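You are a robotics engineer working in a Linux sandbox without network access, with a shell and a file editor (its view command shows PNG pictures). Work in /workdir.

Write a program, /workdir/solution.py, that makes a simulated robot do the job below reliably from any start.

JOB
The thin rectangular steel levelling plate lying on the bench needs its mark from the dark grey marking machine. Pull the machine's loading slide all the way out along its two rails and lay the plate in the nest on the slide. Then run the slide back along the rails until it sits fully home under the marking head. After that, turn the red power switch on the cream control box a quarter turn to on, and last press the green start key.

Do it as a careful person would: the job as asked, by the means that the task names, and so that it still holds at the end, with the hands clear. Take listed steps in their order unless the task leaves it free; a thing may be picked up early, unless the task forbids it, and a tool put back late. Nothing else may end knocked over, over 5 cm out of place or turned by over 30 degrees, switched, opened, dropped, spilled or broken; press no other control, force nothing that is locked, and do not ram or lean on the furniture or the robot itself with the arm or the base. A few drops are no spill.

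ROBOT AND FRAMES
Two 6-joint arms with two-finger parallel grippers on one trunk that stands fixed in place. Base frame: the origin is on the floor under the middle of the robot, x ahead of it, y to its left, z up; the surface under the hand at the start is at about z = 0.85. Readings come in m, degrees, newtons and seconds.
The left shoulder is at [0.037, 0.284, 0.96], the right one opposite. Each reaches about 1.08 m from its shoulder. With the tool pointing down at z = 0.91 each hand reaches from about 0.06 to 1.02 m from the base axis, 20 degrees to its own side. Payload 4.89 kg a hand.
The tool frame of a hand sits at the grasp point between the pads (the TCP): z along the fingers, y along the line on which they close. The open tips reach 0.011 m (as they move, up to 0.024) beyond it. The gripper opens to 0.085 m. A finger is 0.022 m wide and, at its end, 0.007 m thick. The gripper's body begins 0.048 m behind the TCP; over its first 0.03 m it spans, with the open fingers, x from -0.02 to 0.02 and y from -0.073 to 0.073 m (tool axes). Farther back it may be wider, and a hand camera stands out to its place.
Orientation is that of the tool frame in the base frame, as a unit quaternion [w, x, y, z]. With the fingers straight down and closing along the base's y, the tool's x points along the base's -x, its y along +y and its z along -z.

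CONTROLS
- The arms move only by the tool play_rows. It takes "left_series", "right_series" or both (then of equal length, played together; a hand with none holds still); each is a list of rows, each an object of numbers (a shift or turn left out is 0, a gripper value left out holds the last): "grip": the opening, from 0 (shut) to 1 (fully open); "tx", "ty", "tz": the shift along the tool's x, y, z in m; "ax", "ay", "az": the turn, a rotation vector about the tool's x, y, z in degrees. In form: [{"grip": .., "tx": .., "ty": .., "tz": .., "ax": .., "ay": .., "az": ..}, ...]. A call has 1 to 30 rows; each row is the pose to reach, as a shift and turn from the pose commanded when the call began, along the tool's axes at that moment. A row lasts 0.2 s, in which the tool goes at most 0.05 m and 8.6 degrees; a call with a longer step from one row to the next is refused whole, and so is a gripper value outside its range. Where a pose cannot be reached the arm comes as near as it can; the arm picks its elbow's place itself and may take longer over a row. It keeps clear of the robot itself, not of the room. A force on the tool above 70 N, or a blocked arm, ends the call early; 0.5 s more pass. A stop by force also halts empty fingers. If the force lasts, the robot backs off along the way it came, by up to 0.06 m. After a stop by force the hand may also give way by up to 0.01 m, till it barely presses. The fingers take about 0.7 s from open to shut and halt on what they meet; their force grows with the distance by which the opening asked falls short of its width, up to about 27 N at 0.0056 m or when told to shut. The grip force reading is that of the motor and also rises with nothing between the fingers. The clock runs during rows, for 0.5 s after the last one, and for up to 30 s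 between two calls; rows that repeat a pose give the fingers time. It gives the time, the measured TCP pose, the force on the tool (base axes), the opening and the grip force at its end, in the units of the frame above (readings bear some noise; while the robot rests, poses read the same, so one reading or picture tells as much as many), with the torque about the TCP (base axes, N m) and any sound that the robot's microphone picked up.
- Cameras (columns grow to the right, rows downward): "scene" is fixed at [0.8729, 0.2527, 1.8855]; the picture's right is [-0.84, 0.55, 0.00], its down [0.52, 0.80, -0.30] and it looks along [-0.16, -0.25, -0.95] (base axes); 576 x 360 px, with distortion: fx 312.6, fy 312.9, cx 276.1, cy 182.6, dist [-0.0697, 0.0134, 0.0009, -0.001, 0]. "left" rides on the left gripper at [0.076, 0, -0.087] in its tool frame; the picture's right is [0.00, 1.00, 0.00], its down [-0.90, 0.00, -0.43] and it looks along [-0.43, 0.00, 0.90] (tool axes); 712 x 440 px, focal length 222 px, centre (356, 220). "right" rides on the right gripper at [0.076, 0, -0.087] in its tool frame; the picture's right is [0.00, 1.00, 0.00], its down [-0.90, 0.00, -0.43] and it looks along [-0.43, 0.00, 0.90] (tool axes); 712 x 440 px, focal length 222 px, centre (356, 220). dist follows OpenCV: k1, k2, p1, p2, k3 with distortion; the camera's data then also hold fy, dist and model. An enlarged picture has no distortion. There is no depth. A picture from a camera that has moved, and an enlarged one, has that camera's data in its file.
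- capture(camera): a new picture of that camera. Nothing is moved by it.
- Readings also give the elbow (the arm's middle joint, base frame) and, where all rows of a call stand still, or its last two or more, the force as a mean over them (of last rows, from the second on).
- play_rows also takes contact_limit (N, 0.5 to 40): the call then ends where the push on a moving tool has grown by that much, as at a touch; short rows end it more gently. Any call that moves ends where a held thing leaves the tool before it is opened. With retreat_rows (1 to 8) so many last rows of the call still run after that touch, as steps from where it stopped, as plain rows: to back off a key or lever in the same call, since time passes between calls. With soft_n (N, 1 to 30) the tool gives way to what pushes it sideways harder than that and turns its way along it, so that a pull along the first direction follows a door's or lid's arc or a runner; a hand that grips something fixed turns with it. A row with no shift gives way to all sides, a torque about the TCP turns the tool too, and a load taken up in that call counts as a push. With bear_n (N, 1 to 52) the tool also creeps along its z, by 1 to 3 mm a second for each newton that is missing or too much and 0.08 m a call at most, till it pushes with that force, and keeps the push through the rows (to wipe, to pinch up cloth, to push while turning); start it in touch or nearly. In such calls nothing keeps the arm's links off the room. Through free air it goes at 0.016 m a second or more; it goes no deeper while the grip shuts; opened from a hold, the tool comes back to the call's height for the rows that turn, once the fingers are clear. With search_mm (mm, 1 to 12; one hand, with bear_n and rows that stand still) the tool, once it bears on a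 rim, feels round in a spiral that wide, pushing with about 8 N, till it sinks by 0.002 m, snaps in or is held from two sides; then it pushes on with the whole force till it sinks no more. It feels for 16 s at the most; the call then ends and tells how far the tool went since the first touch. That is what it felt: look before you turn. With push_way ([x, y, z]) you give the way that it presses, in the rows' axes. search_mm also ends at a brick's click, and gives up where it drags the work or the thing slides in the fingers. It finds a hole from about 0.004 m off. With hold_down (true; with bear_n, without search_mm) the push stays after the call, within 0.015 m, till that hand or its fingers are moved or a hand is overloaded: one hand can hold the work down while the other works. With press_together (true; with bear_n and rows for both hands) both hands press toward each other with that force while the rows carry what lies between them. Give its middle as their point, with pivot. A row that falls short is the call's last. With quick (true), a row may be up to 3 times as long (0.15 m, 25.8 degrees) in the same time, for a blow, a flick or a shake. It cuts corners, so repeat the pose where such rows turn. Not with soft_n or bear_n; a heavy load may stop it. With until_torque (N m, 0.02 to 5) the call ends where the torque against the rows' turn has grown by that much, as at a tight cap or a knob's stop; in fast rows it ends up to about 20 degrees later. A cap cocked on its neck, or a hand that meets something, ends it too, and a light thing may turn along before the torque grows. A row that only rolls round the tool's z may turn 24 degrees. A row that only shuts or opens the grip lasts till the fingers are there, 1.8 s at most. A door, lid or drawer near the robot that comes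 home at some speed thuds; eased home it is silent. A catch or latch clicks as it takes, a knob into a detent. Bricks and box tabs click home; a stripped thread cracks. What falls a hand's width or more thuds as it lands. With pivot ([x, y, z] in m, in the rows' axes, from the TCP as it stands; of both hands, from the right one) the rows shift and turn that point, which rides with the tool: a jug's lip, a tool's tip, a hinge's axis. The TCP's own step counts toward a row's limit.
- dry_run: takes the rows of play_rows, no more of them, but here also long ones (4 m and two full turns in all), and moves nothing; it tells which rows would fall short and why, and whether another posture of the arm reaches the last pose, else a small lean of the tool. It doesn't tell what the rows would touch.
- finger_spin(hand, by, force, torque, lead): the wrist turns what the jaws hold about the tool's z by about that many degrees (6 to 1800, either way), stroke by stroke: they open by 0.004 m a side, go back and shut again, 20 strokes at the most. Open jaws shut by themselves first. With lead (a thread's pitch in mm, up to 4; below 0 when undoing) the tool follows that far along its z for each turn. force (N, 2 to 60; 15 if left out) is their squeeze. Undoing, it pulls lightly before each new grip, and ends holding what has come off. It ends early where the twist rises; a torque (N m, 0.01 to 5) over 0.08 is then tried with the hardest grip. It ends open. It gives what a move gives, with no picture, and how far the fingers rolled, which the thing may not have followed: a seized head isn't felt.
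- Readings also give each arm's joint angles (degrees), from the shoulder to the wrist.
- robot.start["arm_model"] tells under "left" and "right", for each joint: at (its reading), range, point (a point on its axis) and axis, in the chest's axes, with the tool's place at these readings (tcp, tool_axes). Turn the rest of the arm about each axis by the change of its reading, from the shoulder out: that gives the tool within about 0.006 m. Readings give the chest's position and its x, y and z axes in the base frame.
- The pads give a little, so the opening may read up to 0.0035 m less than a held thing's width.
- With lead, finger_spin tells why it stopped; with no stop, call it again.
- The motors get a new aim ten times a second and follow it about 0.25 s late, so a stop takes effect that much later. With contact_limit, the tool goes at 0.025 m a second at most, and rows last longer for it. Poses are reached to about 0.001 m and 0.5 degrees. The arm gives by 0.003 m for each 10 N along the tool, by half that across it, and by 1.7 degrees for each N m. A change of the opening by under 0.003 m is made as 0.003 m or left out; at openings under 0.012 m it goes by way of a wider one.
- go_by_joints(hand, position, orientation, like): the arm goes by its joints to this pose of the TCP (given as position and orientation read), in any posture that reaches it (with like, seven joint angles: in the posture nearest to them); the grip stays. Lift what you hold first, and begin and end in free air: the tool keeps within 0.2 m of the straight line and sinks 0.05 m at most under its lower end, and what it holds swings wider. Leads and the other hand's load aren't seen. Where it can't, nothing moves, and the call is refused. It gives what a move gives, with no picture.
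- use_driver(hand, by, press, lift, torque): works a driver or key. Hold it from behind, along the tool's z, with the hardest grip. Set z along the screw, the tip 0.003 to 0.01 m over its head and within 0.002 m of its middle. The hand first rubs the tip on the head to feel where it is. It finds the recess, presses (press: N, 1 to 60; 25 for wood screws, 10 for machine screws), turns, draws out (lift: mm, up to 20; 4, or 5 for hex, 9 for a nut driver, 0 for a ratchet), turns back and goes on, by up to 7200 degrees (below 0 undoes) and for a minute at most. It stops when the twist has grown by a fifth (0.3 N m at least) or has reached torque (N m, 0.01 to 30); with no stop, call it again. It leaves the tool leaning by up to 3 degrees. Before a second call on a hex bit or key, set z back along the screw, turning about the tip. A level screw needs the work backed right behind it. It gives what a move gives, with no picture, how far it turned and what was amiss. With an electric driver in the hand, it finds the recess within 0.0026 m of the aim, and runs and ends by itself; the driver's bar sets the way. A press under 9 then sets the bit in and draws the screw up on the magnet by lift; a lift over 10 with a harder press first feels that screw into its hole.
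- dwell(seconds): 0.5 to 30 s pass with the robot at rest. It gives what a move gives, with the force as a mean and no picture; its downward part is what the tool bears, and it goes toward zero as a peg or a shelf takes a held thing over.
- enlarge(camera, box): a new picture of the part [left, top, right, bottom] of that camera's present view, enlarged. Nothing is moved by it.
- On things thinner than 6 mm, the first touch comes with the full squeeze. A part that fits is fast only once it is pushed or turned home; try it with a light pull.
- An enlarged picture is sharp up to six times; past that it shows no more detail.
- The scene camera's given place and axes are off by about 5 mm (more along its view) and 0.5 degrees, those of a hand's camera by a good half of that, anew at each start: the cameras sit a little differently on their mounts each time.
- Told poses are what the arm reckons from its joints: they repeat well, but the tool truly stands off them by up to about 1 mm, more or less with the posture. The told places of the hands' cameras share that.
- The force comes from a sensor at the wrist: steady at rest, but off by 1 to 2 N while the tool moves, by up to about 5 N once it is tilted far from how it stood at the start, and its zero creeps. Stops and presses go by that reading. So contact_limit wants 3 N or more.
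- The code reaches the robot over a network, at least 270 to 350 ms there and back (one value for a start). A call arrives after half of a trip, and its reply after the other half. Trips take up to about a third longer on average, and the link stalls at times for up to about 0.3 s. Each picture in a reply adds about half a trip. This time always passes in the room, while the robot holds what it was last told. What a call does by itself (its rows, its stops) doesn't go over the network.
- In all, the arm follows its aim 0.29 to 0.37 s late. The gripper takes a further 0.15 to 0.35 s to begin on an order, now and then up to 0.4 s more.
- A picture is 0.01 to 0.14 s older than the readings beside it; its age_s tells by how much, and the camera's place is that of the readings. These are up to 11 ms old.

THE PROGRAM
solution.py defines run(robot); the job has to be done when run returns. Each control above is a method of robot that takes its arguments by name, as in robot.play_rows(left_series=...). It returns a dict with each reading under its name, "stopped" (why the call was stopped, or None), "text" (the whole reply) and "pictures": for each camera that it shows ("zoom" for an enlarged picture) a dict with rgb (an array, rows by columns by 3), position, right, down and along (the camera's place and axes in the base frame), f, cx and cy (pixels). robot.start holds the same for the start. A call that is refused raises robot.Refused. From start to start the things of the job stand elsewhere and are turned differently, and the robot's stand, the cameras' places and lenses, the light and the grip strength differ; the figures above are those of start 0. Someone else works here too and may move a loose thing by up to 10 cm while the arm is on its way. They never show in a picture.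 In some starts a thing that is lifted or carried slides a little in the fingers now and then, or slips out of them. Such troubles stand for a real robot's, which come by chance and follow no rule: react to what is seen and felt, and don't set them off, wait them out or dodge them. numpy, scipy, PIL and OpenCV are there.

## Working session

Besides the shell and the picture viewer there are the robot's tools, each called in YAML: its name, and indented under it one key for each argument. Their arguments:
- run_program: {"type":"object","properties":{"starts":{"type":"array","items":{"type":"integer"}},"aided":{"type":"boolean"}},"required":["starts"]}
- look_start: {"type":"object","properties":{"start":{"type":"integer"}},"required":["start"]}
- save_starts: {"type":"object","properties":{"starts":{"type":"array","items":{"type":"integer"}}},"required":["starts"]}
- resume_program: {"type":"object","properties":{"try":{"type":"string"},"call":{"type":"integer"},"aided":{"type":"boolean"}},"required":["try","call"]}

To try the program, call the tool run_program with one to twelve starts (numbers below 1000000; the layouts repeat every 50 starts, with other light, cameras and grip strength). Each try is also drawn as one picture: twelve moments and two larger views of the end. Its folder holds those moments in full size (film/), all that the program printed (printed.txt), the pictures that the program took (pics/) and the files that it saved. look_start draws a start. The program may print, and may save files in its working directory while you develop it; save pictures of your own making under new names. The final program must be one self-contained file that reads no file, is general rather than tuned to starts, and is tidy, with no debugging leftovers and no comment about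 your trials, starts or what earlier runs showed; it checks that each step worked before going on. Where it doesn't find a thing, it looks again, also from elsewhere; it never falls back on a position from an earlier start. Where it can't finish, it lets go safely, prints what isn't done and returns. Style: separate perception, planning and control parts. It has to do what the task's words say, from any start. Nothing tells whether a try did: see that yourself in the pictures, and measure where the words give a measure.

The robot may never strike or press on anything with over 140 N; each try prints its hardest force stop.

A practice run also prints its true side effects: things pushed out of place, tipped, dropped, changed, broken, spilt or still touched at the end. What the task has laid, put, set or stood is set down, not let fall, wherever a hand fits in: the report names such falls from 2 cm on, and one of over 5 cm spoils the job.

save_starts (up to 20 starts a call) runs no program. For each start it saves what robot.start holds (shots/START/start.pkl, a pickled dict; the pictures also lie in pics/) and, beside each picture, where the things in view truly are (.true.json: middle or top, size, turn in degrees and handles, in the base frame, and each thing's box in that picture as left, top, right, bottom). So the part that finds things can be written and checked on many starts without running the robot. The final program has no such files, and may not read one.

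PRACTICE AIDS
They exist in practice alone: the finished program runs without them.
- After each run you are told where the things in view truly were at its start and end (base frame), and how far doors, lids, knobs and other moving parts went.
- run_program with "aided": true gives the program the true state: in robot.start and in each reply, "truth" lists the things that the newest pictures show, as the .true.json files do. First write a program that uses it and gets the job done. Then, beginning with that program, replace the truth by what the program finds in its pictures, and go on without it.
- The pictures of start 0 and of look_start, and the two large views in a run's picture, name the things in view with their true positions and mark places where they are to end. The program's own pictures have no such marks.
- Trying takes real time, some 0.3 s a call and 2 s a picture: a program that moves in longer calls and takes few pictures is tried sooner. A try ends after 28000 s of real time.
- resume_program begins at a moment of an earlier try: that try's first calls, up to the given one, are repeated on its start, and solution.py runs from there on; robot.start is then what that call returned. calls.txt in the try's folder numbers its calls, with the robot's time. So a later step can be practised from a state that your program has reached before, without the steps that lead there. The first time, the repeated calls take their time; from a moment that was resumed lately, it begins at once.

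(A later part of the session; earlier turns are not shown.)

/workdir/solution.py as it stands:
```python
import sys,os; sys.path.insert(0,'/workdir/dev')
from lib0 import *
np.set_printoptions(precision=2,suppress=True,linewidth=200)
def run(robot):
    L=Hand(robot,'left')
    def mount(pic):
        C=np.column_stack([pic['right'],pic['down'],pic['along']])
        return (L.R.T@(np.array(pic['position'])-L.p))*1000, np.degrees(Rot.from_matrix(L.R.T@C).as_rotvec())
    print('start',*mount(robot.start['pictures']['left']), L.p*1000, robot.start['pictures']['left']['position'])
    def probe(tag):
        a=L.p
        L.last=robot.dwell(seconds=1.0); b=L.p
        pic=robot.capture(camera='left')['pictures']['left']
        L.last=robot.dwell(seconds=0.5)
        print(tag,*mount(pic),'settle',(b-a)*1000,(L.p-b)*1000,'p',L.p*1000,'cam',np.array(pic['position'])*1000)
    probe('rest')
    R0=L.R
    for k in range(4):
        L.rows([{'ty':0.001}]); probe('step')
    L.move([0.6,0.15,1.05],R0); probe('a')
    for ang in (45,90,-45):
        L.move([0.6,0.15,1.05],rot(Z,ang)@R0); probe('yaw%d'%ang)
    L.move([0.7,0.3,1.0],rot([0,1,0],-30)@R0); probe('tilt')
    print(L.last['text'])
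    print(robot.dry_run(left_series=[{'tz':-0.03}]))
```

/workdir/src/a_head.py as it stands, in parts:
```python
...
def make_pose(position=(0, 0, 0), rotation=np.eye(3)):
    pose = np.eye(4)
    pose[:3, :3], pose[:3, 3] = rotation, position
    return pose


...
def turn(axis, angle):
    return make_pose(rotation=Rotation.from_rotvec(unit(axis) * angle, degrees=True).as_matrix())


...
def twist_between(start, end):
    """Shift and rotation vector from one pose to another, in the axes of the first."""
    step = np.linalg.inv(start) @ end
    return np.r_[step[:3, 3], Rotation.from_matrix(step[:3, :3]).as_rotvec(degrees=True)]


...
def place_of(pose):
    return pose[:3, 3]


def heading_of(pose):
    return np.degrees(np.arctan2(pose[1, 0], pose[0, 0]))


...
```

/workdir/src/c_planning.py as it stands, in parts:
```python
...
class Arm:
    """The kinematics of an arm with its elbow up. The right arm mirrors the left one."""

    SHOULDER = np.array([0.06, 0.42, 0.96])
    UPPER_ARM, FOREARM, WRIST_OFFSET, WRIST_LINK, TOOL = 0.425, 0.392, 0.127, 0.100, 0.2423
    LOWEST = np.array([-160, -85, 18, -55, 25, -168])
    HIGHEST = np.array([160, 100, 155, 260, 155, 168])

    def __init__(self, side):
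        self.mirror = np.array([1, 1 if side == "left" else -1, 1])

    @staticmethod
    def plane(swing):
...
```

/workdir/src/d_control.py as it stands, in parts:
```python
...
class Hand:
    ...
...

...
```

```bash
    corners = [(x * PLATE_LENGTH, y * PLATE_WIDTH, -radius) for x, y in product((-0.5, 0.5), repeat=2)]
    centres = transform(pose, np.vstack([rim, corners]))
    return np.column_stack([centres, np.full(len(centres), radius)])


class Room:
    """What stands in the way, as boxes in the machine frame."""

    def __init__(self, machine, travel, posts):
        self.machine, self.travel, self.posts = machine, travel, posts
        self.boxes = dict(FIXTURES)
        for name, box in SLIDE_PARTS.items():
            self.boxes[name] = np.add(box, (travel, travel, 0, 0, 0, 0))
        half = POST_RADIUS + 0.005
        for number, (x, y) in enumerate(posts):
            self.boxes[f"post {number}"] = (x - half, x + half, y - half, y + half, 0, POST_HEIGHT)

    @property
    def nest(self):
        return self.machine @ shift(self.travel, 0, NEST_HEIGHT)

    def with_slide_at(self, travel):
        return Room(self.machine, travel, self.posts)

    def gap(self, centres, radii, without=()):
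        """The least gap between any of the spheres and any box."""
        boxes = np.array([box for name, box in self.boxes.items() if name not in without])
        local = transform(np.linalg.inv(self.machine), centres)[..., None, :]
        outside = np.maximum(np.maximum(boxes[:, ::2] - local, local - boxes[:, 1::2]), 0)
        return np.min(np.sqrt(np.sum(outside ** 2, axis=-1).min(axis=-1)) - radii)

    def gap_along(self, poses, spheres, without=()):
        """The least gap of spheres that ride along with the poses."""
        centres = np.einsum("nij,sj->nsi", poses[:, :3, :3], spheres[:, :3]) + poses[:, None, :3, 3]
        return self.gap(centres, spheres[:, 3], without)


DEGREES_PER_METRE = 150  # a path may turn by this much in place of going a metre


def effort(start, end):
    twist = twist_between(start, end)
    return max(np.linalg.norm(twist[:3]), np.linalg.norm(twist[3:]) / DEGREES_PER_METRE)


def straight(start, end, stride):
    """Poses along a straight line, both ends included."""
    shares = np.linspace(0, 1, int(effort(start, end) / stride) + 2)
    twist = twist_between(start, end)
    steps = np.tile(np.eye(4), (len(shares), 1, 1))
    steps[:, :3, :3] = Rotation.from_rotvec(np.outer(shares, twist[3:]), degrees=True).as_matrix()
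    steps[:, :3, 3] = np.outer(shares, twist[:3])
    return start @ steps


def sweep(arm, start, end, stride):
    """The poses that the tool passes as the joints go evenly from one set of angles to another."""
    samples = arm.place(np.linspace(start, end, 9))[0]
    longest = max(effort(*pair) for pair in pairwise(samples))
    return arm.place(np.linspace(start, end, int(8.5 * longest / stride) + 2))[0]


def pointing(point, azimuth=0.0, lean=0.0, roll=0.0):
    """The tool at a point with its fingers down and its wrist leaning towards `azimuth`.

    Without roll, the camera is on that side too.
    """
    return shift(*point) @ turn(Z, azimuth) @ turn(Y, lean) @ turn(X, 180) @ turn(Z, roll)


def by_tip(opening, corner=0.0):
    """From the end of the fingers, or one of its corners (+1 or -1 along x), to the TCP."""
    return shift(-corner * FINGER_HALF_WIDTH, 0, -tip_reach(opening))


def raised(pose, height):
    return shift(z=height) @ pose


# A stroke is a row of tool poses joined by straight lines. It begins in free air; only the
# fingers may come near the things named in `touching`.
Stroke = namedtuple("Stroke", "poses opening touching", defaults=(FULL_OPENING, ()))

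WORK_GAP, TRANSIT_GAP = 0.003, 0.02
HANDLE_OPENING, SWITCH_OPENING, DRAG_OPENING = 0.024, 0.024, 0.016
PICK_OPENINGS, RELEASE_OPENING = (0.070, 0.062), 0.056
PICK_HOVER, CARRY_HEIGHT, PLACE_HOVER = 0.05, 0.015, 0.012
ON_SLIDE = ("table", "lip")

# The plate is a little wider than the room between the long fences. Laid towards the handle
# by this much, it comes down on the nest's floor along the rear fence.
SEAT_OFFSET = 0.002


def seat_in(nest):
    """The plate's upper face as it is let go over the nest, level on top of the fences."""
    return nest @ shift(SEAT_OFFSET, 0, FENCE_HEIGHT + PLATE_THICKNESS) @ turn(Z, 90)


def offset_from_seat(plate, nest):
    """How far the plate lies from its seat: across it, along it, above it, and its turn."""
    across, along, above = transform(np.linalg.inv(nest), place_of(plate)) - place_of(seat_in(np.eye(4)))
    return across, along, above, (heading_of(plate) - heading_of(nest)) % 180 - 90


def is_seated(plate, nest):
    across, along, above, turned = offset_from_seat(plate, nest)
    return -0.0009 < across < 0.002 and abs(along) < 0.003 and above < 0.0015 and abs(turned) < 2


def is_on_bench(plate):
    return place_of(plate)[2] < BENCH_HEIGHT + NEST_HEIGHT / 2


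def both_ways(plate):
    return plate, plate @ turn(Z, 180)


class Planner:
    """Finds motions of one arm from the pose it has now. Gives None where there is none."""

    def __init__(self, arm, room, pose):
        self.arm, self.room, self.pose = arm, room, pose
        self.joints = arm.solve([pose])[0]

    def clearance(self, poses, opening, touching=()):
        joints = self.arm.solve(poses)
        if np.isnan(joints).any() or np.any(np.abs(np.diff(joints, axis=0)) > 30):
            return -np.inf
        return min(self.room.gap(self.arm.place(joints)[1], LINK_RADIUS),
                   self.room.gap_along(poses, body_spheres(opening)),
                   self.room.gap_along(poses, finger_spheres(opening), touching))

    def allows(self, stroke, gap=WORK_GAP):
        if not self.arm.within_limits(self.arm.solve(stroke.poses)):
            return False
        legs = [straight(*pair, 0.008) for pair in pairwise(stroke.poses)]
        path = np.concatenate([stroke.poses[:1], *legs])
        return self.clearance(path, stroke.opening, stroke.touching) > gap

    def joint_travel(self, stroke):
        return np.nan_to_num(np.abs(self.arm.solve(stroke.poses[:1]) - self.joints).max(), nan=999)

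    def choose(self, groups, gap=WORK_GAP):
        """From the first group that has a possible stroke, the one that is nearest to hand."""
        strokes = (stroke for group in groups for stroke in sorted(group, key=self.joint_travel))
        return next((stroke for stroke in strokes if self.allows(stroke, gap)), None)

    def route(self, goal, opening, stride):
        """Legs of a way through free air; where need be the arm rises or folds on the way."""
        start, end = self.joints, self.arm.solve([goal])[0]
        gap = min(TRANSIT_GAP, *(self.clearance(pose[None], opening) for pose in (self.pose, goal)))
        rise, fold = np.array([0, -1, 0, -1, 0, 0]), np.array([0, -0.7, 1, 0.3, 0, 0])
        for up, back in sorted(product((0, 4, 8, 15, 25, 35), (0, 8, 20, 35)), key=sum):
            first, last = (np.clip(joints + up * rise + back * fold, Arm.LOWEST, Arm.HIGHEST)
                           for joints in (start, end))
            for via in ([first], [last], [first, last]) if up + back else ([],):
                legs = list(pairwise([start, *via, end]))
                if all(self.clearance(sweep(self.arm, *leg, 0.012), opening) > gap - 0.001
                       for leg in legs):
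                    return [sweep(self.arm, *leg, stride) for leg in legs]
        return None

    def viewpoint(self, frame, azimuths, leans, standoff):
        """A pose with the origin of a frame in front of the open fingers."""
        return self.choose(([Stroke([frame @ pointing((0, 0, 0), azimuth, lean) @ shift(z=-standoff)])
                             for azimuth in azimuths] for lean in leans), TRANSIT_GAP)

    def move_slide(self, travel):
        """Come down on the handle with a finger behind its bar, take it along, and leave."""
        def stroke(lean, roll):
            first, last = (self.room.machine @ shift(x=x) @ pointing(HANDLE, 0, lean, roll)
                           @ shift(z=-0.012) for x in (self.room.travel, travel))
            above = shift(z=-0.05)
            return Stroke([first @ above, first, last, last @ above], HANDLE_OPENING, tuple(SLIDE_PARTS))

        return self.choose([stroke(lean, 90), stroke(lean, -90)] for lean in (28, 36, 20, 45))

    def place(self, hold, nest):
        """Bring down the plate, which has the pose `hold` in the tool frame, into the nest."""
        poses = [seat @ np.linalg.inv(hold) for seat in both_ways(seat_in(nest))]
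        strokes = [Stroke([raised(pose, PLACE_HOVER), pose, raised(pose, PICK_HOVER)],
                          RELEASE_OPENING, ON_SLIDE) for pose in poses]
        return [stroke for stroke in sorted(strokes, key=self.joint_travel) if self.allows(stroke)]

    def grasps(self):
        """The most upright ways to take the plate across its width that let it reach the nest."""
        for lean in (0, 12, 24):
            grasps = [pointing((offset, 0, -PLATE_THICKNESS), 0, tilt)
                      @ by_tip(PLATE_WIDTH, np.sign(tilt))
                      for offset, tilt in product((0, 0.012, -0.012), sorted({lean, -lean}))]
            grasps = [grasp for grasp in grasps if self.place(np.linalg.inv(grasp), self.room.nest)]
            if grasps:
                return grasps
        return []

    def pick(self, plate, grasps=None, gap=WORK_GAP):
        """Come down over the plate with a finger at each long side."""
        touching = ("bench",) if is_on_bench(plate) else ON_SLIDE
        groups = ([Stroke([raised(face @ grasp, PICK_HOVER), face @ grasp], opening, touching)
                   for face in both_ways(plate)]
                  for grasp, opening in product(grasps or self.grasps(), PICK_OPENINGS))
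        return self.choose(groups, gap)

    def carry(self, hold):
        """A way for the held plate to just over the nest, low over the bench where that is free."""
        nest, lifted = self.room.nest, raised(self.pose, CARRY_HEIGHT)
        low = place_of(lifted @ hold)[2] - place_of(nest)[2]
        high = POST_HEIGHT + 0.02 - NEST_HEIGHT
        near_side = np.sign(transform(np.linalg.inv(nest), place_of(lifted))[1]) or 1
        goals = [stroke.poses[0] for stroke in self.place(hold, nest)]

        def station(goal, x, y, z):
            return shift(*transform(nest, (x, y, z)) - place_of(goal @ hold)) @ goal

        ways = []
        if low < 0:
            for side, corner, goal in product((near_side, -near_side), (0, 0.14), goals):
                gate = (0, side * 0.14)
                level = place_of(goal @ hold)[2] - place_of(nest)[2]
                ways.append([lifted, station(goal, corner, gate[1], low), station(goal, *gate, low),
                             station(goal, *gate, level), goal])
        ways += [[raised(lifted, max(high - low, 0)), station(goal, 0, 0, high), goal] for goal in goals]
        for way in ways:
            path = np.concatenate([straight(*pair, 0.008) for pair in pairwise(way)])
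            if (self.allows(Stroke(way, PLATE_WIDTH, ON_SLIDE[1:]))
                    and self.room.gap_along(path, plate_spheres(hold)) > WORK_GAP):
                return way
        return None

    def shove(self, plate, target):
        """Press the finger tips on the plate and slide it to another level pose."""
        touching = ("bench",) if is_on_bench(plate) else ON_SLIDE
        motion = target @ np.linalg.inv(plate)

        def stroke(offset, azimuth, lean):
            first = plate @ pointing((offset, 0, 0), azimuth, lean) @ by_tip(DRAG_OPENING, np.sign(lean))
            last = motion @ first
            return Stroke([raised(first, PICK_HOVER), first, last, raised(last, PICK_HOVER)],
                          DRAG_OPENING, touching)

        return self.choose([stroke(offset, azimuth, lean) for azimuth in range(0, 360, 30)]
                           for offset, lean in product((0, 0.012, -0.012, 0.04, -0.04), (0, 20, 35, 48)))

    def drag_clear(self, plate, picker):
        """The shortest drag over the bench to a place where the planner `picker` can pick it."""
        grasps = picker.grasps()[:1]
        if not grasps:
            return None
        rim = plate_spheres(np.eye(4))
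        rails = ("bench", "left rail", "right rail")
        room_now = self.room.gap_along(plate[None], rim, rails)
        for length, bearing in product(np.arange(0.03, 0.31, 0.03), np.radians(range(0, 360, 20))):
            target = shift(length * np.cos(bearing), length * np.sin(bearing)) @ plate
            x, y, _ = transform(np.linalg.inv(self.room.machine), place_of(target))
            spare = shift(*0.015 * unit(place_of(plate) - place_of(target))) @ target
            if (x < BENCH_FRONT - 0.045 and y < BENCH_END - 0.045
                    and picker.pick(target, grasps, 0.012) and picker.pick(spare, grasps)
                    and self.room.gap_along(straight(plate, target, 0.008), rim, rails)
                    > min(0.006, room_now - 0.001)):
                stroke = self.shove(plate, target)
                if stroke:
                    return stroke
        return None

    def turn_switch(self, panel, angle):
        """Take the switch's wing with the corners of the fingers and roll about its axis."""
        def stroke(lean):
            grasp = pointing((WING_FOOT + 0.003, 0, 0), 0, lean) @ by_tip(SWITCH_OPENING, -1)
            end = SWITCH_ON + 3
            arc = [panel @ turn(-X, step) @ grasp
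                   for step in np.linspace(angle, end, int(abs(end - angle) / 4) + 2)]
            away = shift(*0.04 * panel[:3, 0])
            return Stroke([away @ arc[0], *arc, away @ arc[-1]], SWITCH_OPENING, ("switch",))

        return self.choose([stroke(lean)] for lean in (45, 52, 38))

    def press_key(self, panel, key):
        """Push the key in with a corner of the shut fingers."""
        def stroke(lean, roll):
            touch = turn(X, roll) @ pointing((0, 0, 0), 0, lean) @ by_tip(0, -1)
            return Stroke([panel @ shift(*key + depth * X) @ touch for depth in (0.04, 0.008, -KEY_TRAVEL)],
                          0.0, ("key", "control box"))

        return self.choose([stroke(lean, roll)] for roll, lean in product((0, 25, -25), (45, 55, 35)))


E
cat > src/d_control.py <<'E'
# ======================================================================================
# Control
# ======================================================================================

FAST, STEADY, SLOW, CREEP = 0.035, 0.018, 0.006, 0.002  # metres a row
ROW_KEYS = ("tx", "ty", "tz", "ax", "ay", "az")
PUSH_FORCES = (10, 20, 30, 40)


class Hand:
    """One arm with its gripper and its camera."""

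    def __init__(self, robot, side):
        self.robot, self.side, self.arm = robot, side, Arm(side)
        self.bias = np.zeros(3)  # between the tool's readings and the camera's
        self.read(robot.start)
        self.camera = View(robot.start["pictures"][side])
        self.mount = np.linalg.inv(self.pose) @ self.camera.told
        self.correction = None
        self.rest = pointing(self.arm.mirror * (0.42, 0.38, 1.22), 180)

    def read(self, reply):
        w, x, y, z = reply[f"{self.side}_orientation"]
        self.pose = make_pose(reply[f"{self.side}_position"] + self.bias,
                              Rotation.from_quat([x, y, z, w]).as_matrix())
        self.width = reply[f"{self.side}_grip_width"]
        self.stopped = reply["stopped"]
        self.clicked = "click" in "".join(reply["text"].split("heard:")[1:])

    def play(self, rows, **options):
        self.read(self.robot.play_rows(**{f"{self.side}_series": rows}, **options))

    def follow(self, poses, **options):
        """Pass through the poses. Tells whether the last one was played without a stop."""
        for part in np.array_split(poses, (len(poses) + 23) // 24):
            self.play([dict(zip(ROW_KEYS, twist_between(self.pose, pose).tolist())) for pose in part],
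                      **options)
            if self.stopped:
                return False
        return True

    def move(self, goal, stride=STEADY, **options):
        return self.follow(straight(self.pose, goal, stride)[1:], **options)

    def reach(self, goal, stride=STEADY):
        """Go straight to a pose in free air."""
        if not self.move(goal, stride) or distance(self.pose, goal) > 0.006:
            raise Failure(f"the {self.side} arm did not reach its aim: {self.stopped}")

    def settle_on(self, goal):
        """Go to a pose near by as exactly as the joints allow."""
        for _ in range(4):
            self.reach(goal, SLOW)
            error = twist_between(self.pose, goal)
            if abs(error[1]) < 0.0003 and np.linalg.norm(error[:3]) < 0.001:
                return

    def touches(self, goal, force):
        """Creep towards a pose. Tells whether something was met on the way."""
        return not self.move(goal, CREEP, contact_limit=force)

    def set_opening(self, width):
        if abs(width - self.width) > 0.001:
            self.play([{"grip": float(np.clip(width / FULL_OPENING, 0, 1))}])

    def holds(self, width, tolerance):
        return abs(self.width - width) < tolerance

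    def look(self, points=None):
        """A picture of the hand's camera, enlarged to the points if there are any."""
        correction = np.eye(4) if self.correction is None else self.correction
        if points is None:
            picture = self.robot.capture(camera=self.side)["pictures"][self.side]
        else:
            box = self.camera.box_around(points, self.pose @ self.mount @ correction)
            picture = self.robot.enlarge(camera=self.side, box=box)["pictures"]["zoom"]
        view = View(picture, correction)
        change = place_of(view.told) - place_of(self.pose @ self.mount)
        self.bias = self.bias + change
        self.pose = shift(*change) @ self.pose
        return view


def around(pose, half_x, half_y, half_z=0.0):
    """The corners of a box around the origin of a pose."""
    return transform(pose, list(product((-half_x, half_x), (-half_y, half_y), (-half_z, half_z))))


class Job:
    """The steps of the job. One hand works at a time, and the other one rests."""

    def __init__(self, robot):
        self.robot = robot
        self.hands = [Hand(robot, "left"), Hand(robot, "right")]
        self.room = None
        self.scene_machine = None  # the machine frame as the scene camera sees it
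        self.slide_out = False

    # ---- moving about

    @property
    def hand(self):
        return self.hands[0]

    def planner(self, hand=None, room=None):
        hand = hand or self.hand
        return Planner(hand.arm, room or self.room, hand.pose)

    def go(self, goal, opening=FULL_OPENING):
        """Take the working hand through free air to a pose, and open it as asked."""
        hand = self.hand
        if opening < hand.width:
            hand.set_opening(opening)
        legs = self.planner().route(goal, hand.width, FAST)
        if legs is None:
            raise Failure(f"no free way for the {hand.side} arm")
        for leg in legs:
            if not hand.follow(leg[1:]):
                raise Failure(f"the {hand.side} arm was stopped: {hand.stopped}")
        if effort(hand.pose, goal) > 0.008:
            hand.reach(goal)
        hand.set_opening(opening)

    def assign(self, plan):
        """The stroke that `plan` finds for a hand, which becomes the working one; or None."""
        for hand in self.hands:
            stroke = plan(self.planner(hand))
            if stroke:
                if hand is not self.hand:
                    self.go(self.hand.rest)
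                    self.hands.reverse()
                if hand.correction is None:
                    self.calibrate()
                return stroke
        return None

    def begin(self, plan, purpose):
        """Assign a stroke and go to its first pose."""
        stroke = self.assign(plan)
        if stroke is None:
            raise Failure(f"neither arm has room to {purpose}")
        self.go(stroke.poses[0], stroke.opening)
        return stroke

    def calibrate(self):
        """Measure the mount of the working hand's camera, with the bare bench behind the fingers."""
        hand = self.hand
        for y in (0.12, -0.05, 0.28, -0.2):
            spot = self.room.machine @ shift(0.3, y)
            stroke = self.planner().viewpoint(spot, (90, -90, 0, 180), (0, 20), 0.13)
            if stroke:
                self.go(stroke.poses[0])
                hand.correction = calibrate_mount(hand.look(around(hand.pose, 0.03, 0.06, 0.03)),
                                                  hand.mount)
                if hand.correction is not None:
                    return
        hand.correction = np.eye(4)

    # ---- finding things

    def scene_view(self, points=None, wide=None):
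        if points is None:
            return View(self.robot.capture(camera="scene")["pictures"]["scene"])
        reply = self.robot.enlarge(camera="scene", box=wide.box_around(points))
        return View(reply["pictures"]["zoom"])

    def nest_from_afar(self):
        """The rough pose of the nest, by the scene camera or else by one of the hands."""
        wide = self.scene_view()
        for guess in nest_candidates(wide):
            nest = locate_nest(self.scene_view(around(guess, 0.09, 0.09), wide), guess, (0.01, 0.01))
            if nest is not None:
                self.scene_machine = nest @ shift(z=-NEST_HEIGHT)
                return nest, wide
        for hand in self.hands:
            hand.reach(hand.rest @ turn(Y, -35), FAST)
            wide = hand.look()
            for guess in nest_candidates(wide):
                nest = locate_nest(hand.look(around(guess, 0.09, 0.09)), guess, (0.02, 0.02))
                if nest is not None:
                    return nest, wide
            hand.reach(hand.rest, FAST)
        raise Failure("the marking machine is not to be seen")

    def look_at_nest(self, half_size=(0.015, 0.015)):
        """The nest seen from near by, and the view of it."""
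        under_head = self.room.travel < SLIDE_TRAVEL / 2
        angles = ((0,), (20, -20)) if under_head else ((90, -90), (0, 45, -45))
        leans, standoff = ((40, 50), 0.18) if under_head else ((0, 15, 30), 0.08)
        for azimuths in angles:
            if stroke := self.assign(lambda planner: planner.viewpoint(self.room.nest, azimuths,
                                                                       leans, standoff)):
                self.go(stroke.poses[0])
                view = self.hand.look(around(self.room.nest, 0.04 + half_size[0], 0.07 + half_size[1]))
                nest = locate_nest(view, self.room.nest, half_size)
                if nest is not None:
                    return nest, view
            half_size = (0.1, half_size[1])
        raise Failure("the nest is not to be seen")

    def check_slide(self):
        """Look where the slide stands."""
        nest, view = self.look_at_nest()
        travel = transform(np.linalg.inv(self.room.machine), place_of(nest))[0]
        self.room = self.room.with_slide_at(travel)
        return nest, view

    def places_to_look(self, last_seen):
        """Where the plate was, then where the scene camera sees it, then all along the bench."""
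        if last_seen is not None:
            yield last_seen
        if self.scene_machine is not None:
            self.go(self.hand.rest)
            plate = locate_plate(self.scene_view(), self.scene_machine @ shift(0.25, -0.15, PLATE_THICKNESS),
                                 (0.2, 0.56), 0.0025)
            if plate is not None:
                yield self.room.machine @ np.linalg.inv(self.scene_machine) @ plate
        for x, y in product((0.3, 0.2), (-0.15, -0.42, 0.1, 0.3)):
            yield self.room.machine @ shift(x, y)

    def note_posts(self, view, spot):
        """Replace what is known of the electrodes near a spot by what a view shows."""
        middle = transform(np.linalg.inv(self.room.machine), place_of(spot))[:2]
        seen = [post for post in locate_posts(view, self.room.machine)
                if np.linalg.norm(post - middle) < 0.25]
        kept = [post for post in self.room.posts
                if all(np.linalg.norm(post - other) > 0.04 for other in seen)]
        self.room = Room(self.room.machine, self.room.travel, seen + kept)

    def find_plate(self, last_seen):
        """The pose of the plate's upper face, on the bench or on the drawn slide."""
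        for spot in self.places_to_look(last_seen):
            spot = shift(*place_of(spot)[:2], BENCH_HEIGHT + PLATE_THICKNESS)
            stroke = self.assign(lambda planner: planner.viewpoint(spot, range(0, 360, 30),
                                                                   (0, 15, 30, 45), 0.18))
            if stroke is None:
                continue
            self.go(stroke.poses[0])
            view = self.hand.look()
            self.note_posts(view, spot)
            plate = locate_plate(view, spot, (0.2, 0.2), 0.0015)
            if plate is not None:
                return levelled(plate, place_of(spot)[2])
            if self.slide_out:
                plate = locate_plate(view, seat_in(self.room.nest), (0.07, 0.05), 0.0015, tilt=3)
                if plate is not None:
                    return plate
        raise Failure("the plate is not to be seen")

    def read_panel(self):
        """The pose of the panel, the switch's angle, the key's place and whether the power is on."""
        guess = self.room.machine @ PANEL_IN_MACHINE
        middle = guess @ shift(0, 0.07, 0.005)
        for azimuths, standoff in (((0,), 0.09), ((12, -12), 0.11), ((0,), 0.15)):
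            stroke = self.assign(lambda planner: planner.viewpoint(middle, azimuths, (45, 55), standoff))
            if stroke is None:
                continue
            self.go(stroke.poses[0])
            view = self.hand.look(around(guess @ shift(0, 0.06, 0.02), 0, 0.115, 0.065))
            panel = locate_panel(view, guess)
            if panel is None:
                continue
            key = locate_key(view, panel)
            angle = switch_angle(self.hand.look(around(panel, WING_TOP, 0.02, 0.02)), panel)
            if key is not None and angle is not None:
                return panel, angle, key, display_is_lit(view, panel)
        raise Failure("the controls are not to be seen")

    # ---- the slide

    def move_slide(self, travel):
        """Take the slide by its handle to one end of the rails. Tells whether it got there."""
        stroke = self.begin(lambda planner: planner.move_slide(travel), "work the slide")
        hand, (above, first, last, _) = self.hand, stroke.poses
        way = self.room.machine[:3, 0] * np.sign(travel - self.room.travel)
        hand.reach(first @ shift(z=-0.022))
        arrived = False
        if not hand.touches(first, 10):
            hand.set_opening(0)
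            if hand.holds(0.012, 0.005):
                last = shift(*place_of(hand.pose) - place_of(first)) @ last
                arrived = self.run_to_stop(last, way, catch=travel == 0)
                moved_by = (place_of(hand.pose) - place_of(last)) @ self.room.machine[:3, 0]
                self.room = self.room.with_slide_at(travel + moved_by)
            hand.set_opening(HANDLE_OPENING)
        hand.reach(hand.pose @ shift(z=-0.05))
        return arrived

    def run_to_stop(self, end, way, catch):
        """Move the held slide to near its stop, then feel for the stop, pushing harder as needed."""
        hand = self.hand
        if distance(hand.pose, end) > 0.012 and not hand.move(shift(*-0.01 * way) @ end, 0.012):
            return False
        for force in PUSH_FORCES:
            hand.touches(shift(*(0.004 + force * 0.0003) * way) @ end, force)
            short = (place_of(end) - place_of(hand.pose)) @ way
            if hand.clicked if catch else short < 0.001:
                return True
        return short < 0.003

    def pull_slide_out(self):
        for _ in range(3):
            arrived = self.move_slide(SLIDE_TRAVEL)
            self.check_slide()
            if arrived and self.room.travel > SLIDE_TRAVEL - 0.005:
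                self.slide_out = True
                return
        raise Failure("the slide does not come all the way out")

    def push_slide_home(self):
        self.slide_out = False
        for _ in range(3):
            arrived = self.move_slide(0)
            self.check_slide()
            if arrived and self.room.travel < 0.003:
                return
        raise Failure("the slide does not go home")

    # ---- the plate

    def slide_plate(self, stroke):
        """Press on the plate and take it along. Gives the motion that it should have made."""
        hand, (above, first, last, _) = self.hand, stroke.poses
        self.go(above, stroke.opening)
        hand.reach(raised(first, 0.01))
        if hand.touches(raised(first, -0.006), 4):
            down = (hand.pose[:3, :3].T @ -Z).tolist()
            goal = raised(last, place_of(hand.pose)[2] - place_of(first)[2])
            hand.move(goal, 0.008, bear_n=5, push_way=down)
        motion = levelled(hand.pose @ np.linalg.inv(first), 0)
        hand.reach(raised(hand.pose, PICK_HOVER))
        return motion

    def pick_plate(self, plate, stroke):
        """Take hold of the plate. Gives its pose in the tool frame, or None."""
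        hand = self.hand
        self.go(stroke.poses[0], stroke.opening)
        view = hand.look(around(plate, 0.075, 0.05))
        seen = locate_plate(view, plate, (0.008, 0.008), 0.001, tilt=0.2 if is_on_bench(plate) else 3)
        if seen is None:
            return None
        seen = min(both_ways(levelled(seen, place_of(plate)[2])), key=lambda face: effort(face, plate))
        grasp = seen @ np.linalg.inv(levelled(plate, place_of(plate)[2])) @ stroke.poses[1]
        if effort(seen, plate) > 0.1 or not self.planner().allows(
                stroke._replace(poses=[hand.pose, raised(grasp, 0.02), grasp]), 0.001):
            return None

        # The open fingers feel for the ground, and then leave room for their swing as they shut.
        swing = tip_reach(PLATE_WIDTH) - tip_reach(stroke.opening)
        hand.reach(raised(grasp, 0.02))
        hand.reach(raised(grasp, 0.007))
        touched = hand.touches(raised(grasp, -swing - 0.002), 4)
        level = place_of(hand.pose)[2] + swing + 0.0003 - place_of(grasp)[2] if touched else 0
        if level < 0.0025:
            hand.move(raised(grasp, level), CREEP)
            hand.set_opening(0)
            if hand.holds(PLATE_WIDTH, 0.004):
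                return np.linalg.inv(grasp) @ seen
            hand.set_opening(stroke.opening)
        hand.reach(raised(hand.pose, PICK_HOVER))
        return None

    def carry_plate(self, hold):
        """Bring the held plate over the nest. Tells whether it is still held."""
        way = self.planner().carry(hold)
        if way is None:
            raise Failure("no free way for the plate")
        for pose in way:
            if effort(self.hand.pose, pose) > 0.002:
                self.hand.move(pose)
            if not self.hand.holds(PLATE_WIDTH, 0.005):
                return False
        return True

    def lay_plate(self, hold):
        """Line the held plate up with the nest in one picture, set it down and let go."""
        hand, nest = self.hand, self.room.nest
        view = hand.look(around(nest, 0.05, 0.075, 0.01))
        seen = fit_nest(view, nest)
        nest = nest if seen is None else levelled(seen, place_of(seen)[2])
        plate = locate_held_plate(view, hand.pose @ hold)
        plate = hand.pose @ hold if plate is None else plate
        seat = min(both_ways(seat_in(nest)), key=lambda face: effort(face, plate))
        goal = seat @ np.linalg.inv(plate) @ hand.pose

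        hand.settle_on(raised(goal, 0.004))
        hand.touches(raised(hand.pose, -0.009), 4)
        hand.set_opening(RELEASE_OPENING)
        hand.reach(raised(hand.pose, PICK_HOVER))

    def inspect_nest(self):
        """The plate on the slide, or None if it isn't there; and the nest in the same picture."""
        nest, view = self.check_slide()
        return locate_plate(view, seat_in(nest), (0.03, 0.02), 0.001, tilt=3), nest

    # ---- the steps

    def survey(self):
        for hand in self.hands:
            hand.reach(raised(hand.pose, max(place_of(hand.rest)[2] - place_of(hand.pose)[2], 0)), FAST)
            hand.reach(hand.rest, FAST)
        nest, wide = self.nest_from_afar()
        seen = nest @ shift(z=-NEST_HEIGHT)
        self.room = Room(levelled(nest, BENCH_HEIGHT), 0.0, locate_posts(wide, seen))
        plate = locate_plate(wide, seen @ shift(0.25, -0.15, PLATE_THICKNESS), (0.2, 0.56), 0.0025)
        nest, _ = self.look_at_nest((0.03, 0.03))
        self.room = Room(levelled(nest, BENCH_HEIGHT), 0.0, self.room.posts)
        self.plate = None if plate is None else self.room.machine @ np.linalg.inv(seen) @ plate

    def load_plate(self):
        plate = self.plate
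        for _ in range(14):
            plate = self.find_plate(plate)
            if not is_on_bench(plate):
                seen, nest = self.inspect_nest()
                if seen is not None and is_seated(seen, nest):
                    return
                plate = plate if seen is None else seen
            drawn = self.room if self.slide_out else self.room.with_slide_at(SLIDE_TRAVEL)
            pickers = [self.planner(hand, drawn) for hand in self.hands]
            if not any(picker.pick(plate) for picker in pickers):
                for picker in pickers:
                    if stroke := self.assign(lambda planner: planner.drag_clear(plate, picker)):
                        plate = self.slide_plate(stroke) @ plate
                        break
                else:
                    if not self.slide_out:
                        raise Failure("the plate lies where the fingers can't get at it")
                    self.push_slide_home()
            elif not self.slide_out:
                self.pull_slide_out()
            else:
                hold = self.pick_plate(plate, self.assign(lambda planner: planner.pick(plate)))
                if hold is None:
                    continue
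                if self.carry_plate(hold):
                    self.lay_plate(hold)
                    seen, nest = self.inspect_nest()
                    if seen is not None and is_seated(seen, nest):
                        return
                    plate = nest if seen is None else seen
                else:
                    plate = self.hand.pose
                    self.hand.reach(raised(self.hand.pose, PICK_HOVER))
        raise Failure("the plate does not get into the nest")

    def switch_on(self):
        for turns_left in (3, 2, 1, 0):
            panel, angle, self.key, lit = self.read_panel()
            if lit and angle > SWITCH_ON - 8:
                self.panel = panel
                return
            if not turns_left:
                raise Failure("the switch does not turn to on")
            stroke = self.begin(lambda planner: planner.turn_switch(panel, angle), "turn the switch")
            hand, arc = self.hand, stroke.poses[1:-1]
            outward = panel[:3, 0]
            hand.reach(shift(*0.02 * outward) @ arc[0])
            if not hand.touches(arc[0], 8):
                hand.set_opening(0)
                if hand.holds(0.014, 0.01):
                    hand.follow(np.array(arc[1:]), until_torque=1.0)
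                hand.set_opening(SWITCH_OPENING + 0.004)
            hand.reach(shift(*0.04 * outward) @ hand.pose)

    def press_start(self):
        stroke = self.begin(lambda planner: planner.press_key(self.panel, self.key), "press the key")
        hand, (away, before, pressed) = self.hand, stroke.poses
        inward = -self.panel[:3, 0]
        hand.reach(before)
        for force in PUSH_FORCES:
            hand.touches(shift(*(0.003 + force * 0.0003) * inward) @ pressed, force)
            clicked = hand.clicked
            hand.reach(before)
            if clicked:
                hand.reach(away)
                return
        raise Failure("the start key does not click")

    def let_go(self):
        """After a failure: set down what the hand holds, open it and draw it back."""
        hand = self.hand
        if hand.holds(PLATE_WIDTH, 0.004):
            hand.touches(raised(hand.pose, -0.1), 4)
        hand.set_opening(hand.width + 0.008)
        hand.touches(hand.pose @ shift(z=-0.04), 15)

    def withdraw(self):
        if self.room is not None:
            self.go(self.hand.rest)


def run(robot):
    job = Job(robot)
    steps = [("find the marking machine", job.survey),
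             ("pull the slide out and lay the plate in the nest", job.load_plate),
             ("run the slide home", job.push_slide_home),
             ("turn the power switch on", job.switch_on),
             ("press the start key", job.press_start),
             ("draw the hands back", job.withdraw)]
    for number, (_, step) in enumerate(steps):
        try:
            step()
        except (Failure, robot.Refused) as trouble:
            print(f"Stopped, because {trouble}.")
            print("Not done:", "; ".join(name for name, _ in steps[number:]))
            try:
                job.let_go()
                job.withdraw()
            except (Failure, robot.Refused) as trouble:
                print(f"The hand stays where it is, because {trouble}.")
            return
    print("The plate is loaded, the power is on and the start key has been pressed.")
E
cat > dev/p4.py <<'E'
from base import *
# kinematics check
for i in (0,5,17):
  s=start(i)
  for n in ('left','right'):
    a=Arm(n); P=rpose(s,n); q=a.solve([P]); print(q[0],s[n+'_joint angles'],mm(twist_between(P,a.place(q)[0][0])))
for i in avail():
    M=tframe(i); Mi=np.linalg.inv(M)
    posts={tuple(transform(Mi,t['centre'])[:2].round(3)) for c in ('scene','left','right') for t in json.load(open(f'/workdir/shots/{i}/pics/000_{c}.true.json'))['things'] if 'electrode' in t['name']}
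    room=Room(M,0,[np.array(p) for p in posts]); out=room.with_slide_at(0.17); plate=tplate(i); t=time.process_time()
    line=f'{i} '
    for n in ('left','right'):
        a=Arm(n); rest=pointing(a.mirror*(0.42,0.38,1.22),180); p=Planner(a,room,rest); po=Planner(a,out,rest); panel=M@PANEL_IN_MACHINE
        f=lambda s:'Y' if s else '-'
        pk=po.pick(plate)
        line+=f" | {n}: home {f(p.viewpoint(room.nest,(0,),(40,50),0.18))} pull {f(p.move_slide(0.17))} outv {f(po.viewpoint(out.nest,(90,-90),(0,15,30),0.08))} grasps {len(po.grasps())} pick {f(pk)}"
        if pk:
            hold=np.linalg.inv(pk.poses[1])@plate; w=Planner(a,out,pk.poses[1]).carry(hold); line+=f" carry {len(w) if w else None}"
        else:
            d=p.drag_clear(plate,Planner(Arm('left'),out,rest*1)); line+=f" drag {None if not d else (transform(Mi,place_of(d.poses[2]))-transform(Mi,place_of(d.poses[1])))[:2]}"
        line+=f" pv {f(p.viewpoint(panel@shift(0,0.07,0.005),(0,),(45,55),0.09))} sw {f(p.turn_switch(panel,-45))} key {f(p.press_key(panel,KEY_FACE))}"
    print(line,'%.1f'%(time.process_time()-t),flush=True)
E
python3 dev/p4.py
```

```text
[10.27  0.01 88.59 88.48 89.98 10.27] [9.4, -0.3, 0.0, 88.9, 88.5, 90.0, 9.4] [ 0.  0.  0. -0. -0.  0.]
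[ 6.16 -4.06 97.27 93.21 90.    6.28] [5.3, -4.3, 0.0, 97.6, 93.2, 90.0, 5.4] [-0. -0.  0. -0. -0.  0.]
[ 8.82 -1.6  91.84 90.24 90.    8.82] [8.0, -1.8, 0.0, 92.1, 90.2, 90.0, 8.0] [-0.  0.  0.  0. -0.  0.]
[ 5.52  1.06 88.15 89.21 90.    5.52] [4.7, 0.8, 0.0, 88.5, 89.3, 90.0, 4.8] [ 0.  0.  0. -0. -0. -0.]
[ 8.01  5.57 91.02 96.61 89.89  8.13] [7.3, 5.3, 0.0, 91.3, 96.7, 90.0, 7.4] [-0.  0. -0. -0. -0. -0.]
[ 6.08 -4.15 98.83 94.68 90.    6.08] [5.2, -4.4, 0.0, 99.1, 94.7, 90.0, 5.2] [ 0.  0.  0. -0. -0. -0.]
0  | left: home Y pull Y outv Y grasps 3 pick - drag [0.03 0.01] pv Y sw Y key Y | right: home Y pull Y outv Y grasps 3 pick - drag None pv Y sw Y key Y 2.4
1  | left: home Y pull Y outv Y grasps 3 pick - drag [0.06 0.01] pv Y sw Y key Y | right: home Y pull Y outv Y grasps 3 pick - drag [0.06 0.01] pv Y sw Y key Y 0.3
2  | left: home Y pull Y outv Y grasps 3 pick Y carry 5 pv Y sw Y key Y | right: home Y pull Y outv Y grasps 3 pick Y carry 5 pv Y sw Y key Y 0.1
3  | left: home Y pull Y outv Y grasps 3 pick Y carry 5 pv Y sw Y key Y | right: home Y pull Y outv Y grasps 3 pick Y carry 5 pv Y sw Y key Y 0.1
4  | left: home Y pull Y outv Y grasps 3 pick Y carry 5 pv Y sw Y key Y | right: home Y pull Y outv Y grasps 3 pick - drag None pv Y sw Y key Y 4.0
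5  | left: home Y pull Y outv Y grasps 3 pick Y carry 5 pv Y sw Y key Y | right: home Y pull Y outv Y grasps 3 pick Y carry 5 pv Y sw Y key Y 0.1
6  | left: home Y pull Y outv Y grasps 3 pick Y carry 5 pv Y sw Y key Y | right: home Y pull Y outv Y grasps 6 pick - drag None pv Y sw Y key Y 2.3
7  | left: home Y pull Y outv Y grasps 3 pick - drag [-0.01 -0.06] pv Y sw Y key Y | right: home Y pull Y outv Y grasps 3 pick - drag [-0.01 -0.06] pv Y sw Y key Y 0.4
8  | left: home Y pull Y outv Y grasps 6 pick Y carry 5 pv - sw - key - | right: home Y pull Y outv Y grasps 2 pick Y carry 5 pv Y sw Y key Y 0.1
9  | left: home Y pull Y outv Y grasps 3 pick - drag [0.16 0.08] pv Y sw Y key Y | right: home Y pull Y outv Y grasps 3 pick - drag None pv Y sw Y key Y 1.1
10  | left: home Y pull Y outv Y grasps 3 pick Y carry 5 pv Y sw Y key Y | right: home Y pull Y outv Y grasps 3 pick - drag None pv Y sw Y key Y 2.2
11  | left: home Y pull Y outv Y grasps 3 pick - drag [ 0.06 -0.02] pv Y sw Y key Y | right: home Y pull Y outv Y grasps 3 pick - drag None pv Y sw Y key Y 1.8
12  | left: home Y pull Y outv Y grasps 3 pick Y carry 5 pv Y sw Y key Y | right: home Y pull Y outv Y grasps 3 pick - drag None pv Y sw Y key Y 3.7
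13  | left: home Y pull Y outv Y grasps 3 pick Y carry 5 pv Y sw Y key Y | right: home Y pull Y outv Y grasps 2 pick - drag [-0.02 -0.02] pv Y sw Y key Y 0.1
14  | left: home Y pull Y outv Y grasps 3 pick - drag [0.09 0.01] pv Y sw Y key Y | right: home Y pull Y outv Y grasps 6 pick - drag None pv Y sw Y key Y 1.5
15  | left: home Y pull Y outv Y grasps 3 pick Y carry 5 pv Y sw Y key Y | right: home Y pull Y outv Y grasps 3 pick - drag None pv Y sw Y key Y 2.8
16  | left: home Y pull Y outv Y grasps 3 pick Y carry 5 pv Y sw Y key Y | right: home Y pull Y outv Y grasps 3 pick - drag [-0.02 -0.02] pv Y sw Y key Y 0.1
17  | left: home Y pull Y outv Y grasps 3 pick Y carry 5 pv Y sw Y key Y | right: home Y pull Y outv Y grasps 3 pick Y carry 5 pv Y sw Y key Y 0.1
18  | left: home Y pull Y outv Y grasps 3 pick Y carry 5 pv Y sw Y key Y | right: home Y pull Y outv Y grasps 3 pick Y carry 5 pv Y sw Y key Y 0.1
19  | left: home Y pull Y outv Y grasps 3 pick Y carry 5 pv Y sw Y key Y | right: home Y pull Y outv Y grasps 3 pick Y carry 5 pv Y sw Y key Y 0.1
20  | left: home Y pull Y outv Y grasps 3 pick Y carry 5 pv Y sw Y key Y | right: home Y pull Y outv Y grasps 3 pick - drag [-0.02 -0.02] pv Y sw Y key Y 0.1
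21  | left: home Y pull Y outv Y grasps 3 pick Y carry 5 pv Y sw Y key Y | right: home Y pull Y outv Y grasps 2 pick - drag None pv Y sw Y key Y 4.6
22  | left: home Y pull Y outv Y grasps 3 pick Y carry 5 pv Y sw Y key Y | right: home Y pull Y outv Y grasps 3 pick Y carry 5 pv Y sw Y key Y 0.1
23  | left: home Y pull Y outv Y grasps 3 pick Y carry 5 pv Y sw Y key Y | right: home Y pull Y outv Y grasps 3 pick - drag [-0.02 -0.02] pv Y sw Y key Y 0.1
24  | left: home Y pull Y outv Y grasps 3 pick Y carry 5 pv Y sw Y key Y | right: home Y pull Y outv Y grasps 6 pick - drag [-0.02 -0.02] pv Y sw Y key Y 0.2
25  | left: home Y pull Y outv Y grasps 3 pick Y carry 5 pv Y sw Y key Y | right: home Y pull Y outv Y grasps 3 pick - drag [-0.02 -0.02] pv Y sw Y key Y 0.1
26  | left: home Y pull Y outv Y grasps 3 pick Y carry 5 pv Y sw Y key Y | right: home Y pull Y outv Y grasps 2 pick - drag None pv Y sw Y key Y 3.4
27  | left: home Y pull Y outv Y grasps 3 pick Y carry 5 pv Y sw Y key Y | right: home Y pull Y outv Y grasps 3 pick - drag [-0.02 -0.02] pv Y sw Y key Y 0.1
28  | left: home Y pull Y outv Y grasps 3 pick - drag [ 0.05 -0.03] pv Y sw Y key Y | right: home Y pull Y outv Y grasps 3 pick - drag [ 0.05 -0.03] pv Y sw Y key Y 0.3
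29  | left: home Y pull Y outv Y grasps 3 pick Y carry 5 pv Y sw Y key Y | right: home Y pull Y outv Y grasps 3 pick - drag [-0.01 -0.03] pv Y sw Y key Y 0.1
```

```bash
cd /workdir && sed -i 's/0.425, 0.392, 0.127, 0.100, 0.2423/0.425, 0.392, 0.134, 0.100, 0.2423/' src/c_planning.py && cat > dev/footer.py <<'E'


# ---------------- dev tracing ----------------
import time as _time, functools as _ft, traceback as _tb
np.set_printoptions(precision=1,suppress=True,linewidth=220)
_S={'job':None,'truth':{},'n':0,'depth':0,'clock':0}
def _rel(P):
    j=_S['job']; M=j.room.machine if j and j.room else np.eye(4)
    Q=np.linalg.inv(M)@P; e=Rotation.from_matrix(Q[:3,:3]).as_euler('ZYX',degrees=True)
    return f"{place_of(Q)*1000}{e}"
def _f(v):
    if isinstance(v,np.ndarray) and v.shape==(4,4): return _rel(v)+f" W{place_of(v)*1000} h{heading_of(v):.1f}"
    if isinstance(v,Stroke): return f"Stroke(op {v.opening} "+' '.join(_rel(p) for p in (v.poses if len(v.poses)<6 else v.poses[:2]))+")"
    if isinstance(v,View): return 'view'
    if isinstance(v,(tuple,list)): return '('+', '.join(_f(x) for x in v)+')'
    if isinstance(v,np.ndarray): return str(v*1000)
    if isinstance(v,float): return '%.4f'%v
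    return str(v)
def _p(*a): print('  '*_S['depth']+' '.join(str(x) for x in a))
def _wrap(fn,name,enter=False):
    @_ft.wraps(fn)
    def w(*a,**k):
        if enter: _p(f">{name} t={_S['clock']}"); _S['depth']+=1
        t=_time.process_time()
        try: r=fn(*a,**k)
        finally:
            if enter: _S['depth']-=1
        if not enter or r is not None: _p(f"{name} -> {_f(r)}"+(f" cpu {_time.process_time()-t:.1f}" if not enter else ''))
        return r
    return w
for _n in ('locate_nest','locate_plate','locate_held_plate','locate_posts','locate_panel','switch_angle','locate_key','display_is_lit','offset_from_seat'):
    globals()[_n]=_wrap(globals()[_n],_n)
_cm=calibrate_mount
def calibrate_mount(v,m):
    r=_cm(v,m); _p('calib',None if r is None else np.round(twist_between(np.eye(4),r)*[1e3,1e3,1e3,1,1,1],2).tolist()); return r
_bp=best_plate
def best_plate(ms):
    ms=list(ms); top=sorted(ms,key=lambda m:-m.support.mean())[:2]
    _p('  support',[np.round(m.support,2).tolist() for m in top]); return _bp(ms)
for _n,_v in list(vars(Job).items()):
    if callable(_v) and _n not in('__init__','planner','go','begin','scene_view','places_to_look','note_posts'): setattr(Job,_n,_wrap(_v,_n,True))
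class _Spy:
    def __init__(s,robot): s.r=robot; s.start=robot.start; s.Refused=robot.Refused
    def __getattr__(s,name):
        def call(**k):
            r=getattr(s.r,name)(**k); _S['n']+=1
            T={t['name']:t for t in r.get('truth',[])}
            pl=T.get('one hundred by fifty millimetre levelling plate'); sl=T.get('dot-peen marker loading slide')
            tr=(f" TRUE plate {pl['centre']} yaw {pl['yaw']} tilt {pl.get('tilt')}" if pl else '')+(f" slide {sl['now']}" if sl else '')
            if 'clock' in r:
                _S['clock']=r['clock']; n='right' if 'right_series' in k else 'left'
                q=r[n+'_orientation']; P=make_pose(r[n+'_position'],Rotation.from_quat([q[1],q[2],q[3],q[0]]).as_matrix())
                o={a:b for a,b in k.items() if 'series' not in a and a!='push_way'}
                heard=[l for l in r['text'].split('\n') if 'heard' in l or 'short' in l]
                _p(f"[{_S['n']}] {r['clock']} {n[0]} {len(k.get(n+'_series',[]))}r {o or ''} {_rel(P@turn(X,180))} w{r[n+'_grip_width']} F{r[n+'_contact_force']} T{r[n+'_ft_torque']}",heard or '',(r['stopped'] or '')[:110])
            else: _p(f"[{_S['n']}] {name} {k.get('camera')}{tr}")
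            return r
        return call
_init=Job.__init__
def _ji(s,robot): _S['job']=s; s.room=None; _init(s,robot)
Job.__init__=_ji
_run=run
def run(robot): _run(_Spy(robot))
E
cat > dev/build.sh <<'E'
#!/bin/bash
cd /workdir
python3 - "$1" <<'P'
import glob,sys
s='\n\n\n'.join(open(f).read().strip('\n') for f in sorted(glob.glob('src/[a-d]_*.py')))+'\n'
if sys.argv[1]!='final': s+=open('dev/footer.py').read()
open('solution.py','w').write(s); compile(s,'solution.py','exec'); print(s.count('\n'),'lines')
P
E
chmod +x dev/build.sh; dev/build.sh; python3 dev/p4.py | head -6
```

```text
1466 lines
[ 9.46 -0.25 88.84 88.48 89.98  9.46] [9.4, -0.3, 0.0, 88.9, 88.5, 90.0, 9.4] [ 0.  0.  0. -0.  0.  0.]
[ 5.29 -4.33 97.51 93.19 90.    5.41] [5.3, -4.3, 0.0, 97.6, 93.2, 90.0, 5.4] [ 0.  0.  0. -0. -0.  0.]
[ 7.98 -1.86 92.09 90.23 90.    7.98] [8.0, -1.8, 0.0, 92.1, 90.2, 90.0, 8.0] [ 0. -0.  0.  0. -0.  0.]
[ 4.72  0.81 88.4  89.22 90.    4.72] [4.7, 0.8, 0.0, 88.5, 89.3, 90.0, 4.8] [ 0.  0.  0. -0. -0.  0.]
[ 7.25  5.34 91.28 96.63 89.89  7.37] [7.3, 5.3, 0.0, 91.3, 96.7, 90.0, 7.4] [-0. -0. -0.  0. -0. -0.]
[ 5.21 -4.42 99.08 94.66 90.    5.21] [5.2, -4.4, 0.0, 99.1, 94.7, 90.0, 5.2] [ 0.  0. -0. -0. -0. -0.]Traceback (most recent call last):
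  File "/workdir/dev/p4.py", line 22, in <module>
    print(line,'%.1f'%(time.process_time()-t),flush=True)
    ~~~~~^^^^^^^^^^^^^^^^^^^^^^^^^^^^^^^^^^^^^^^^^^^^^^^^
BrokenPipeError: [Errno 32] Broken pipe
Exception ignored on flushing sys.stdout:
BrokenPipeError: [Errno 32] Broken pipe
```

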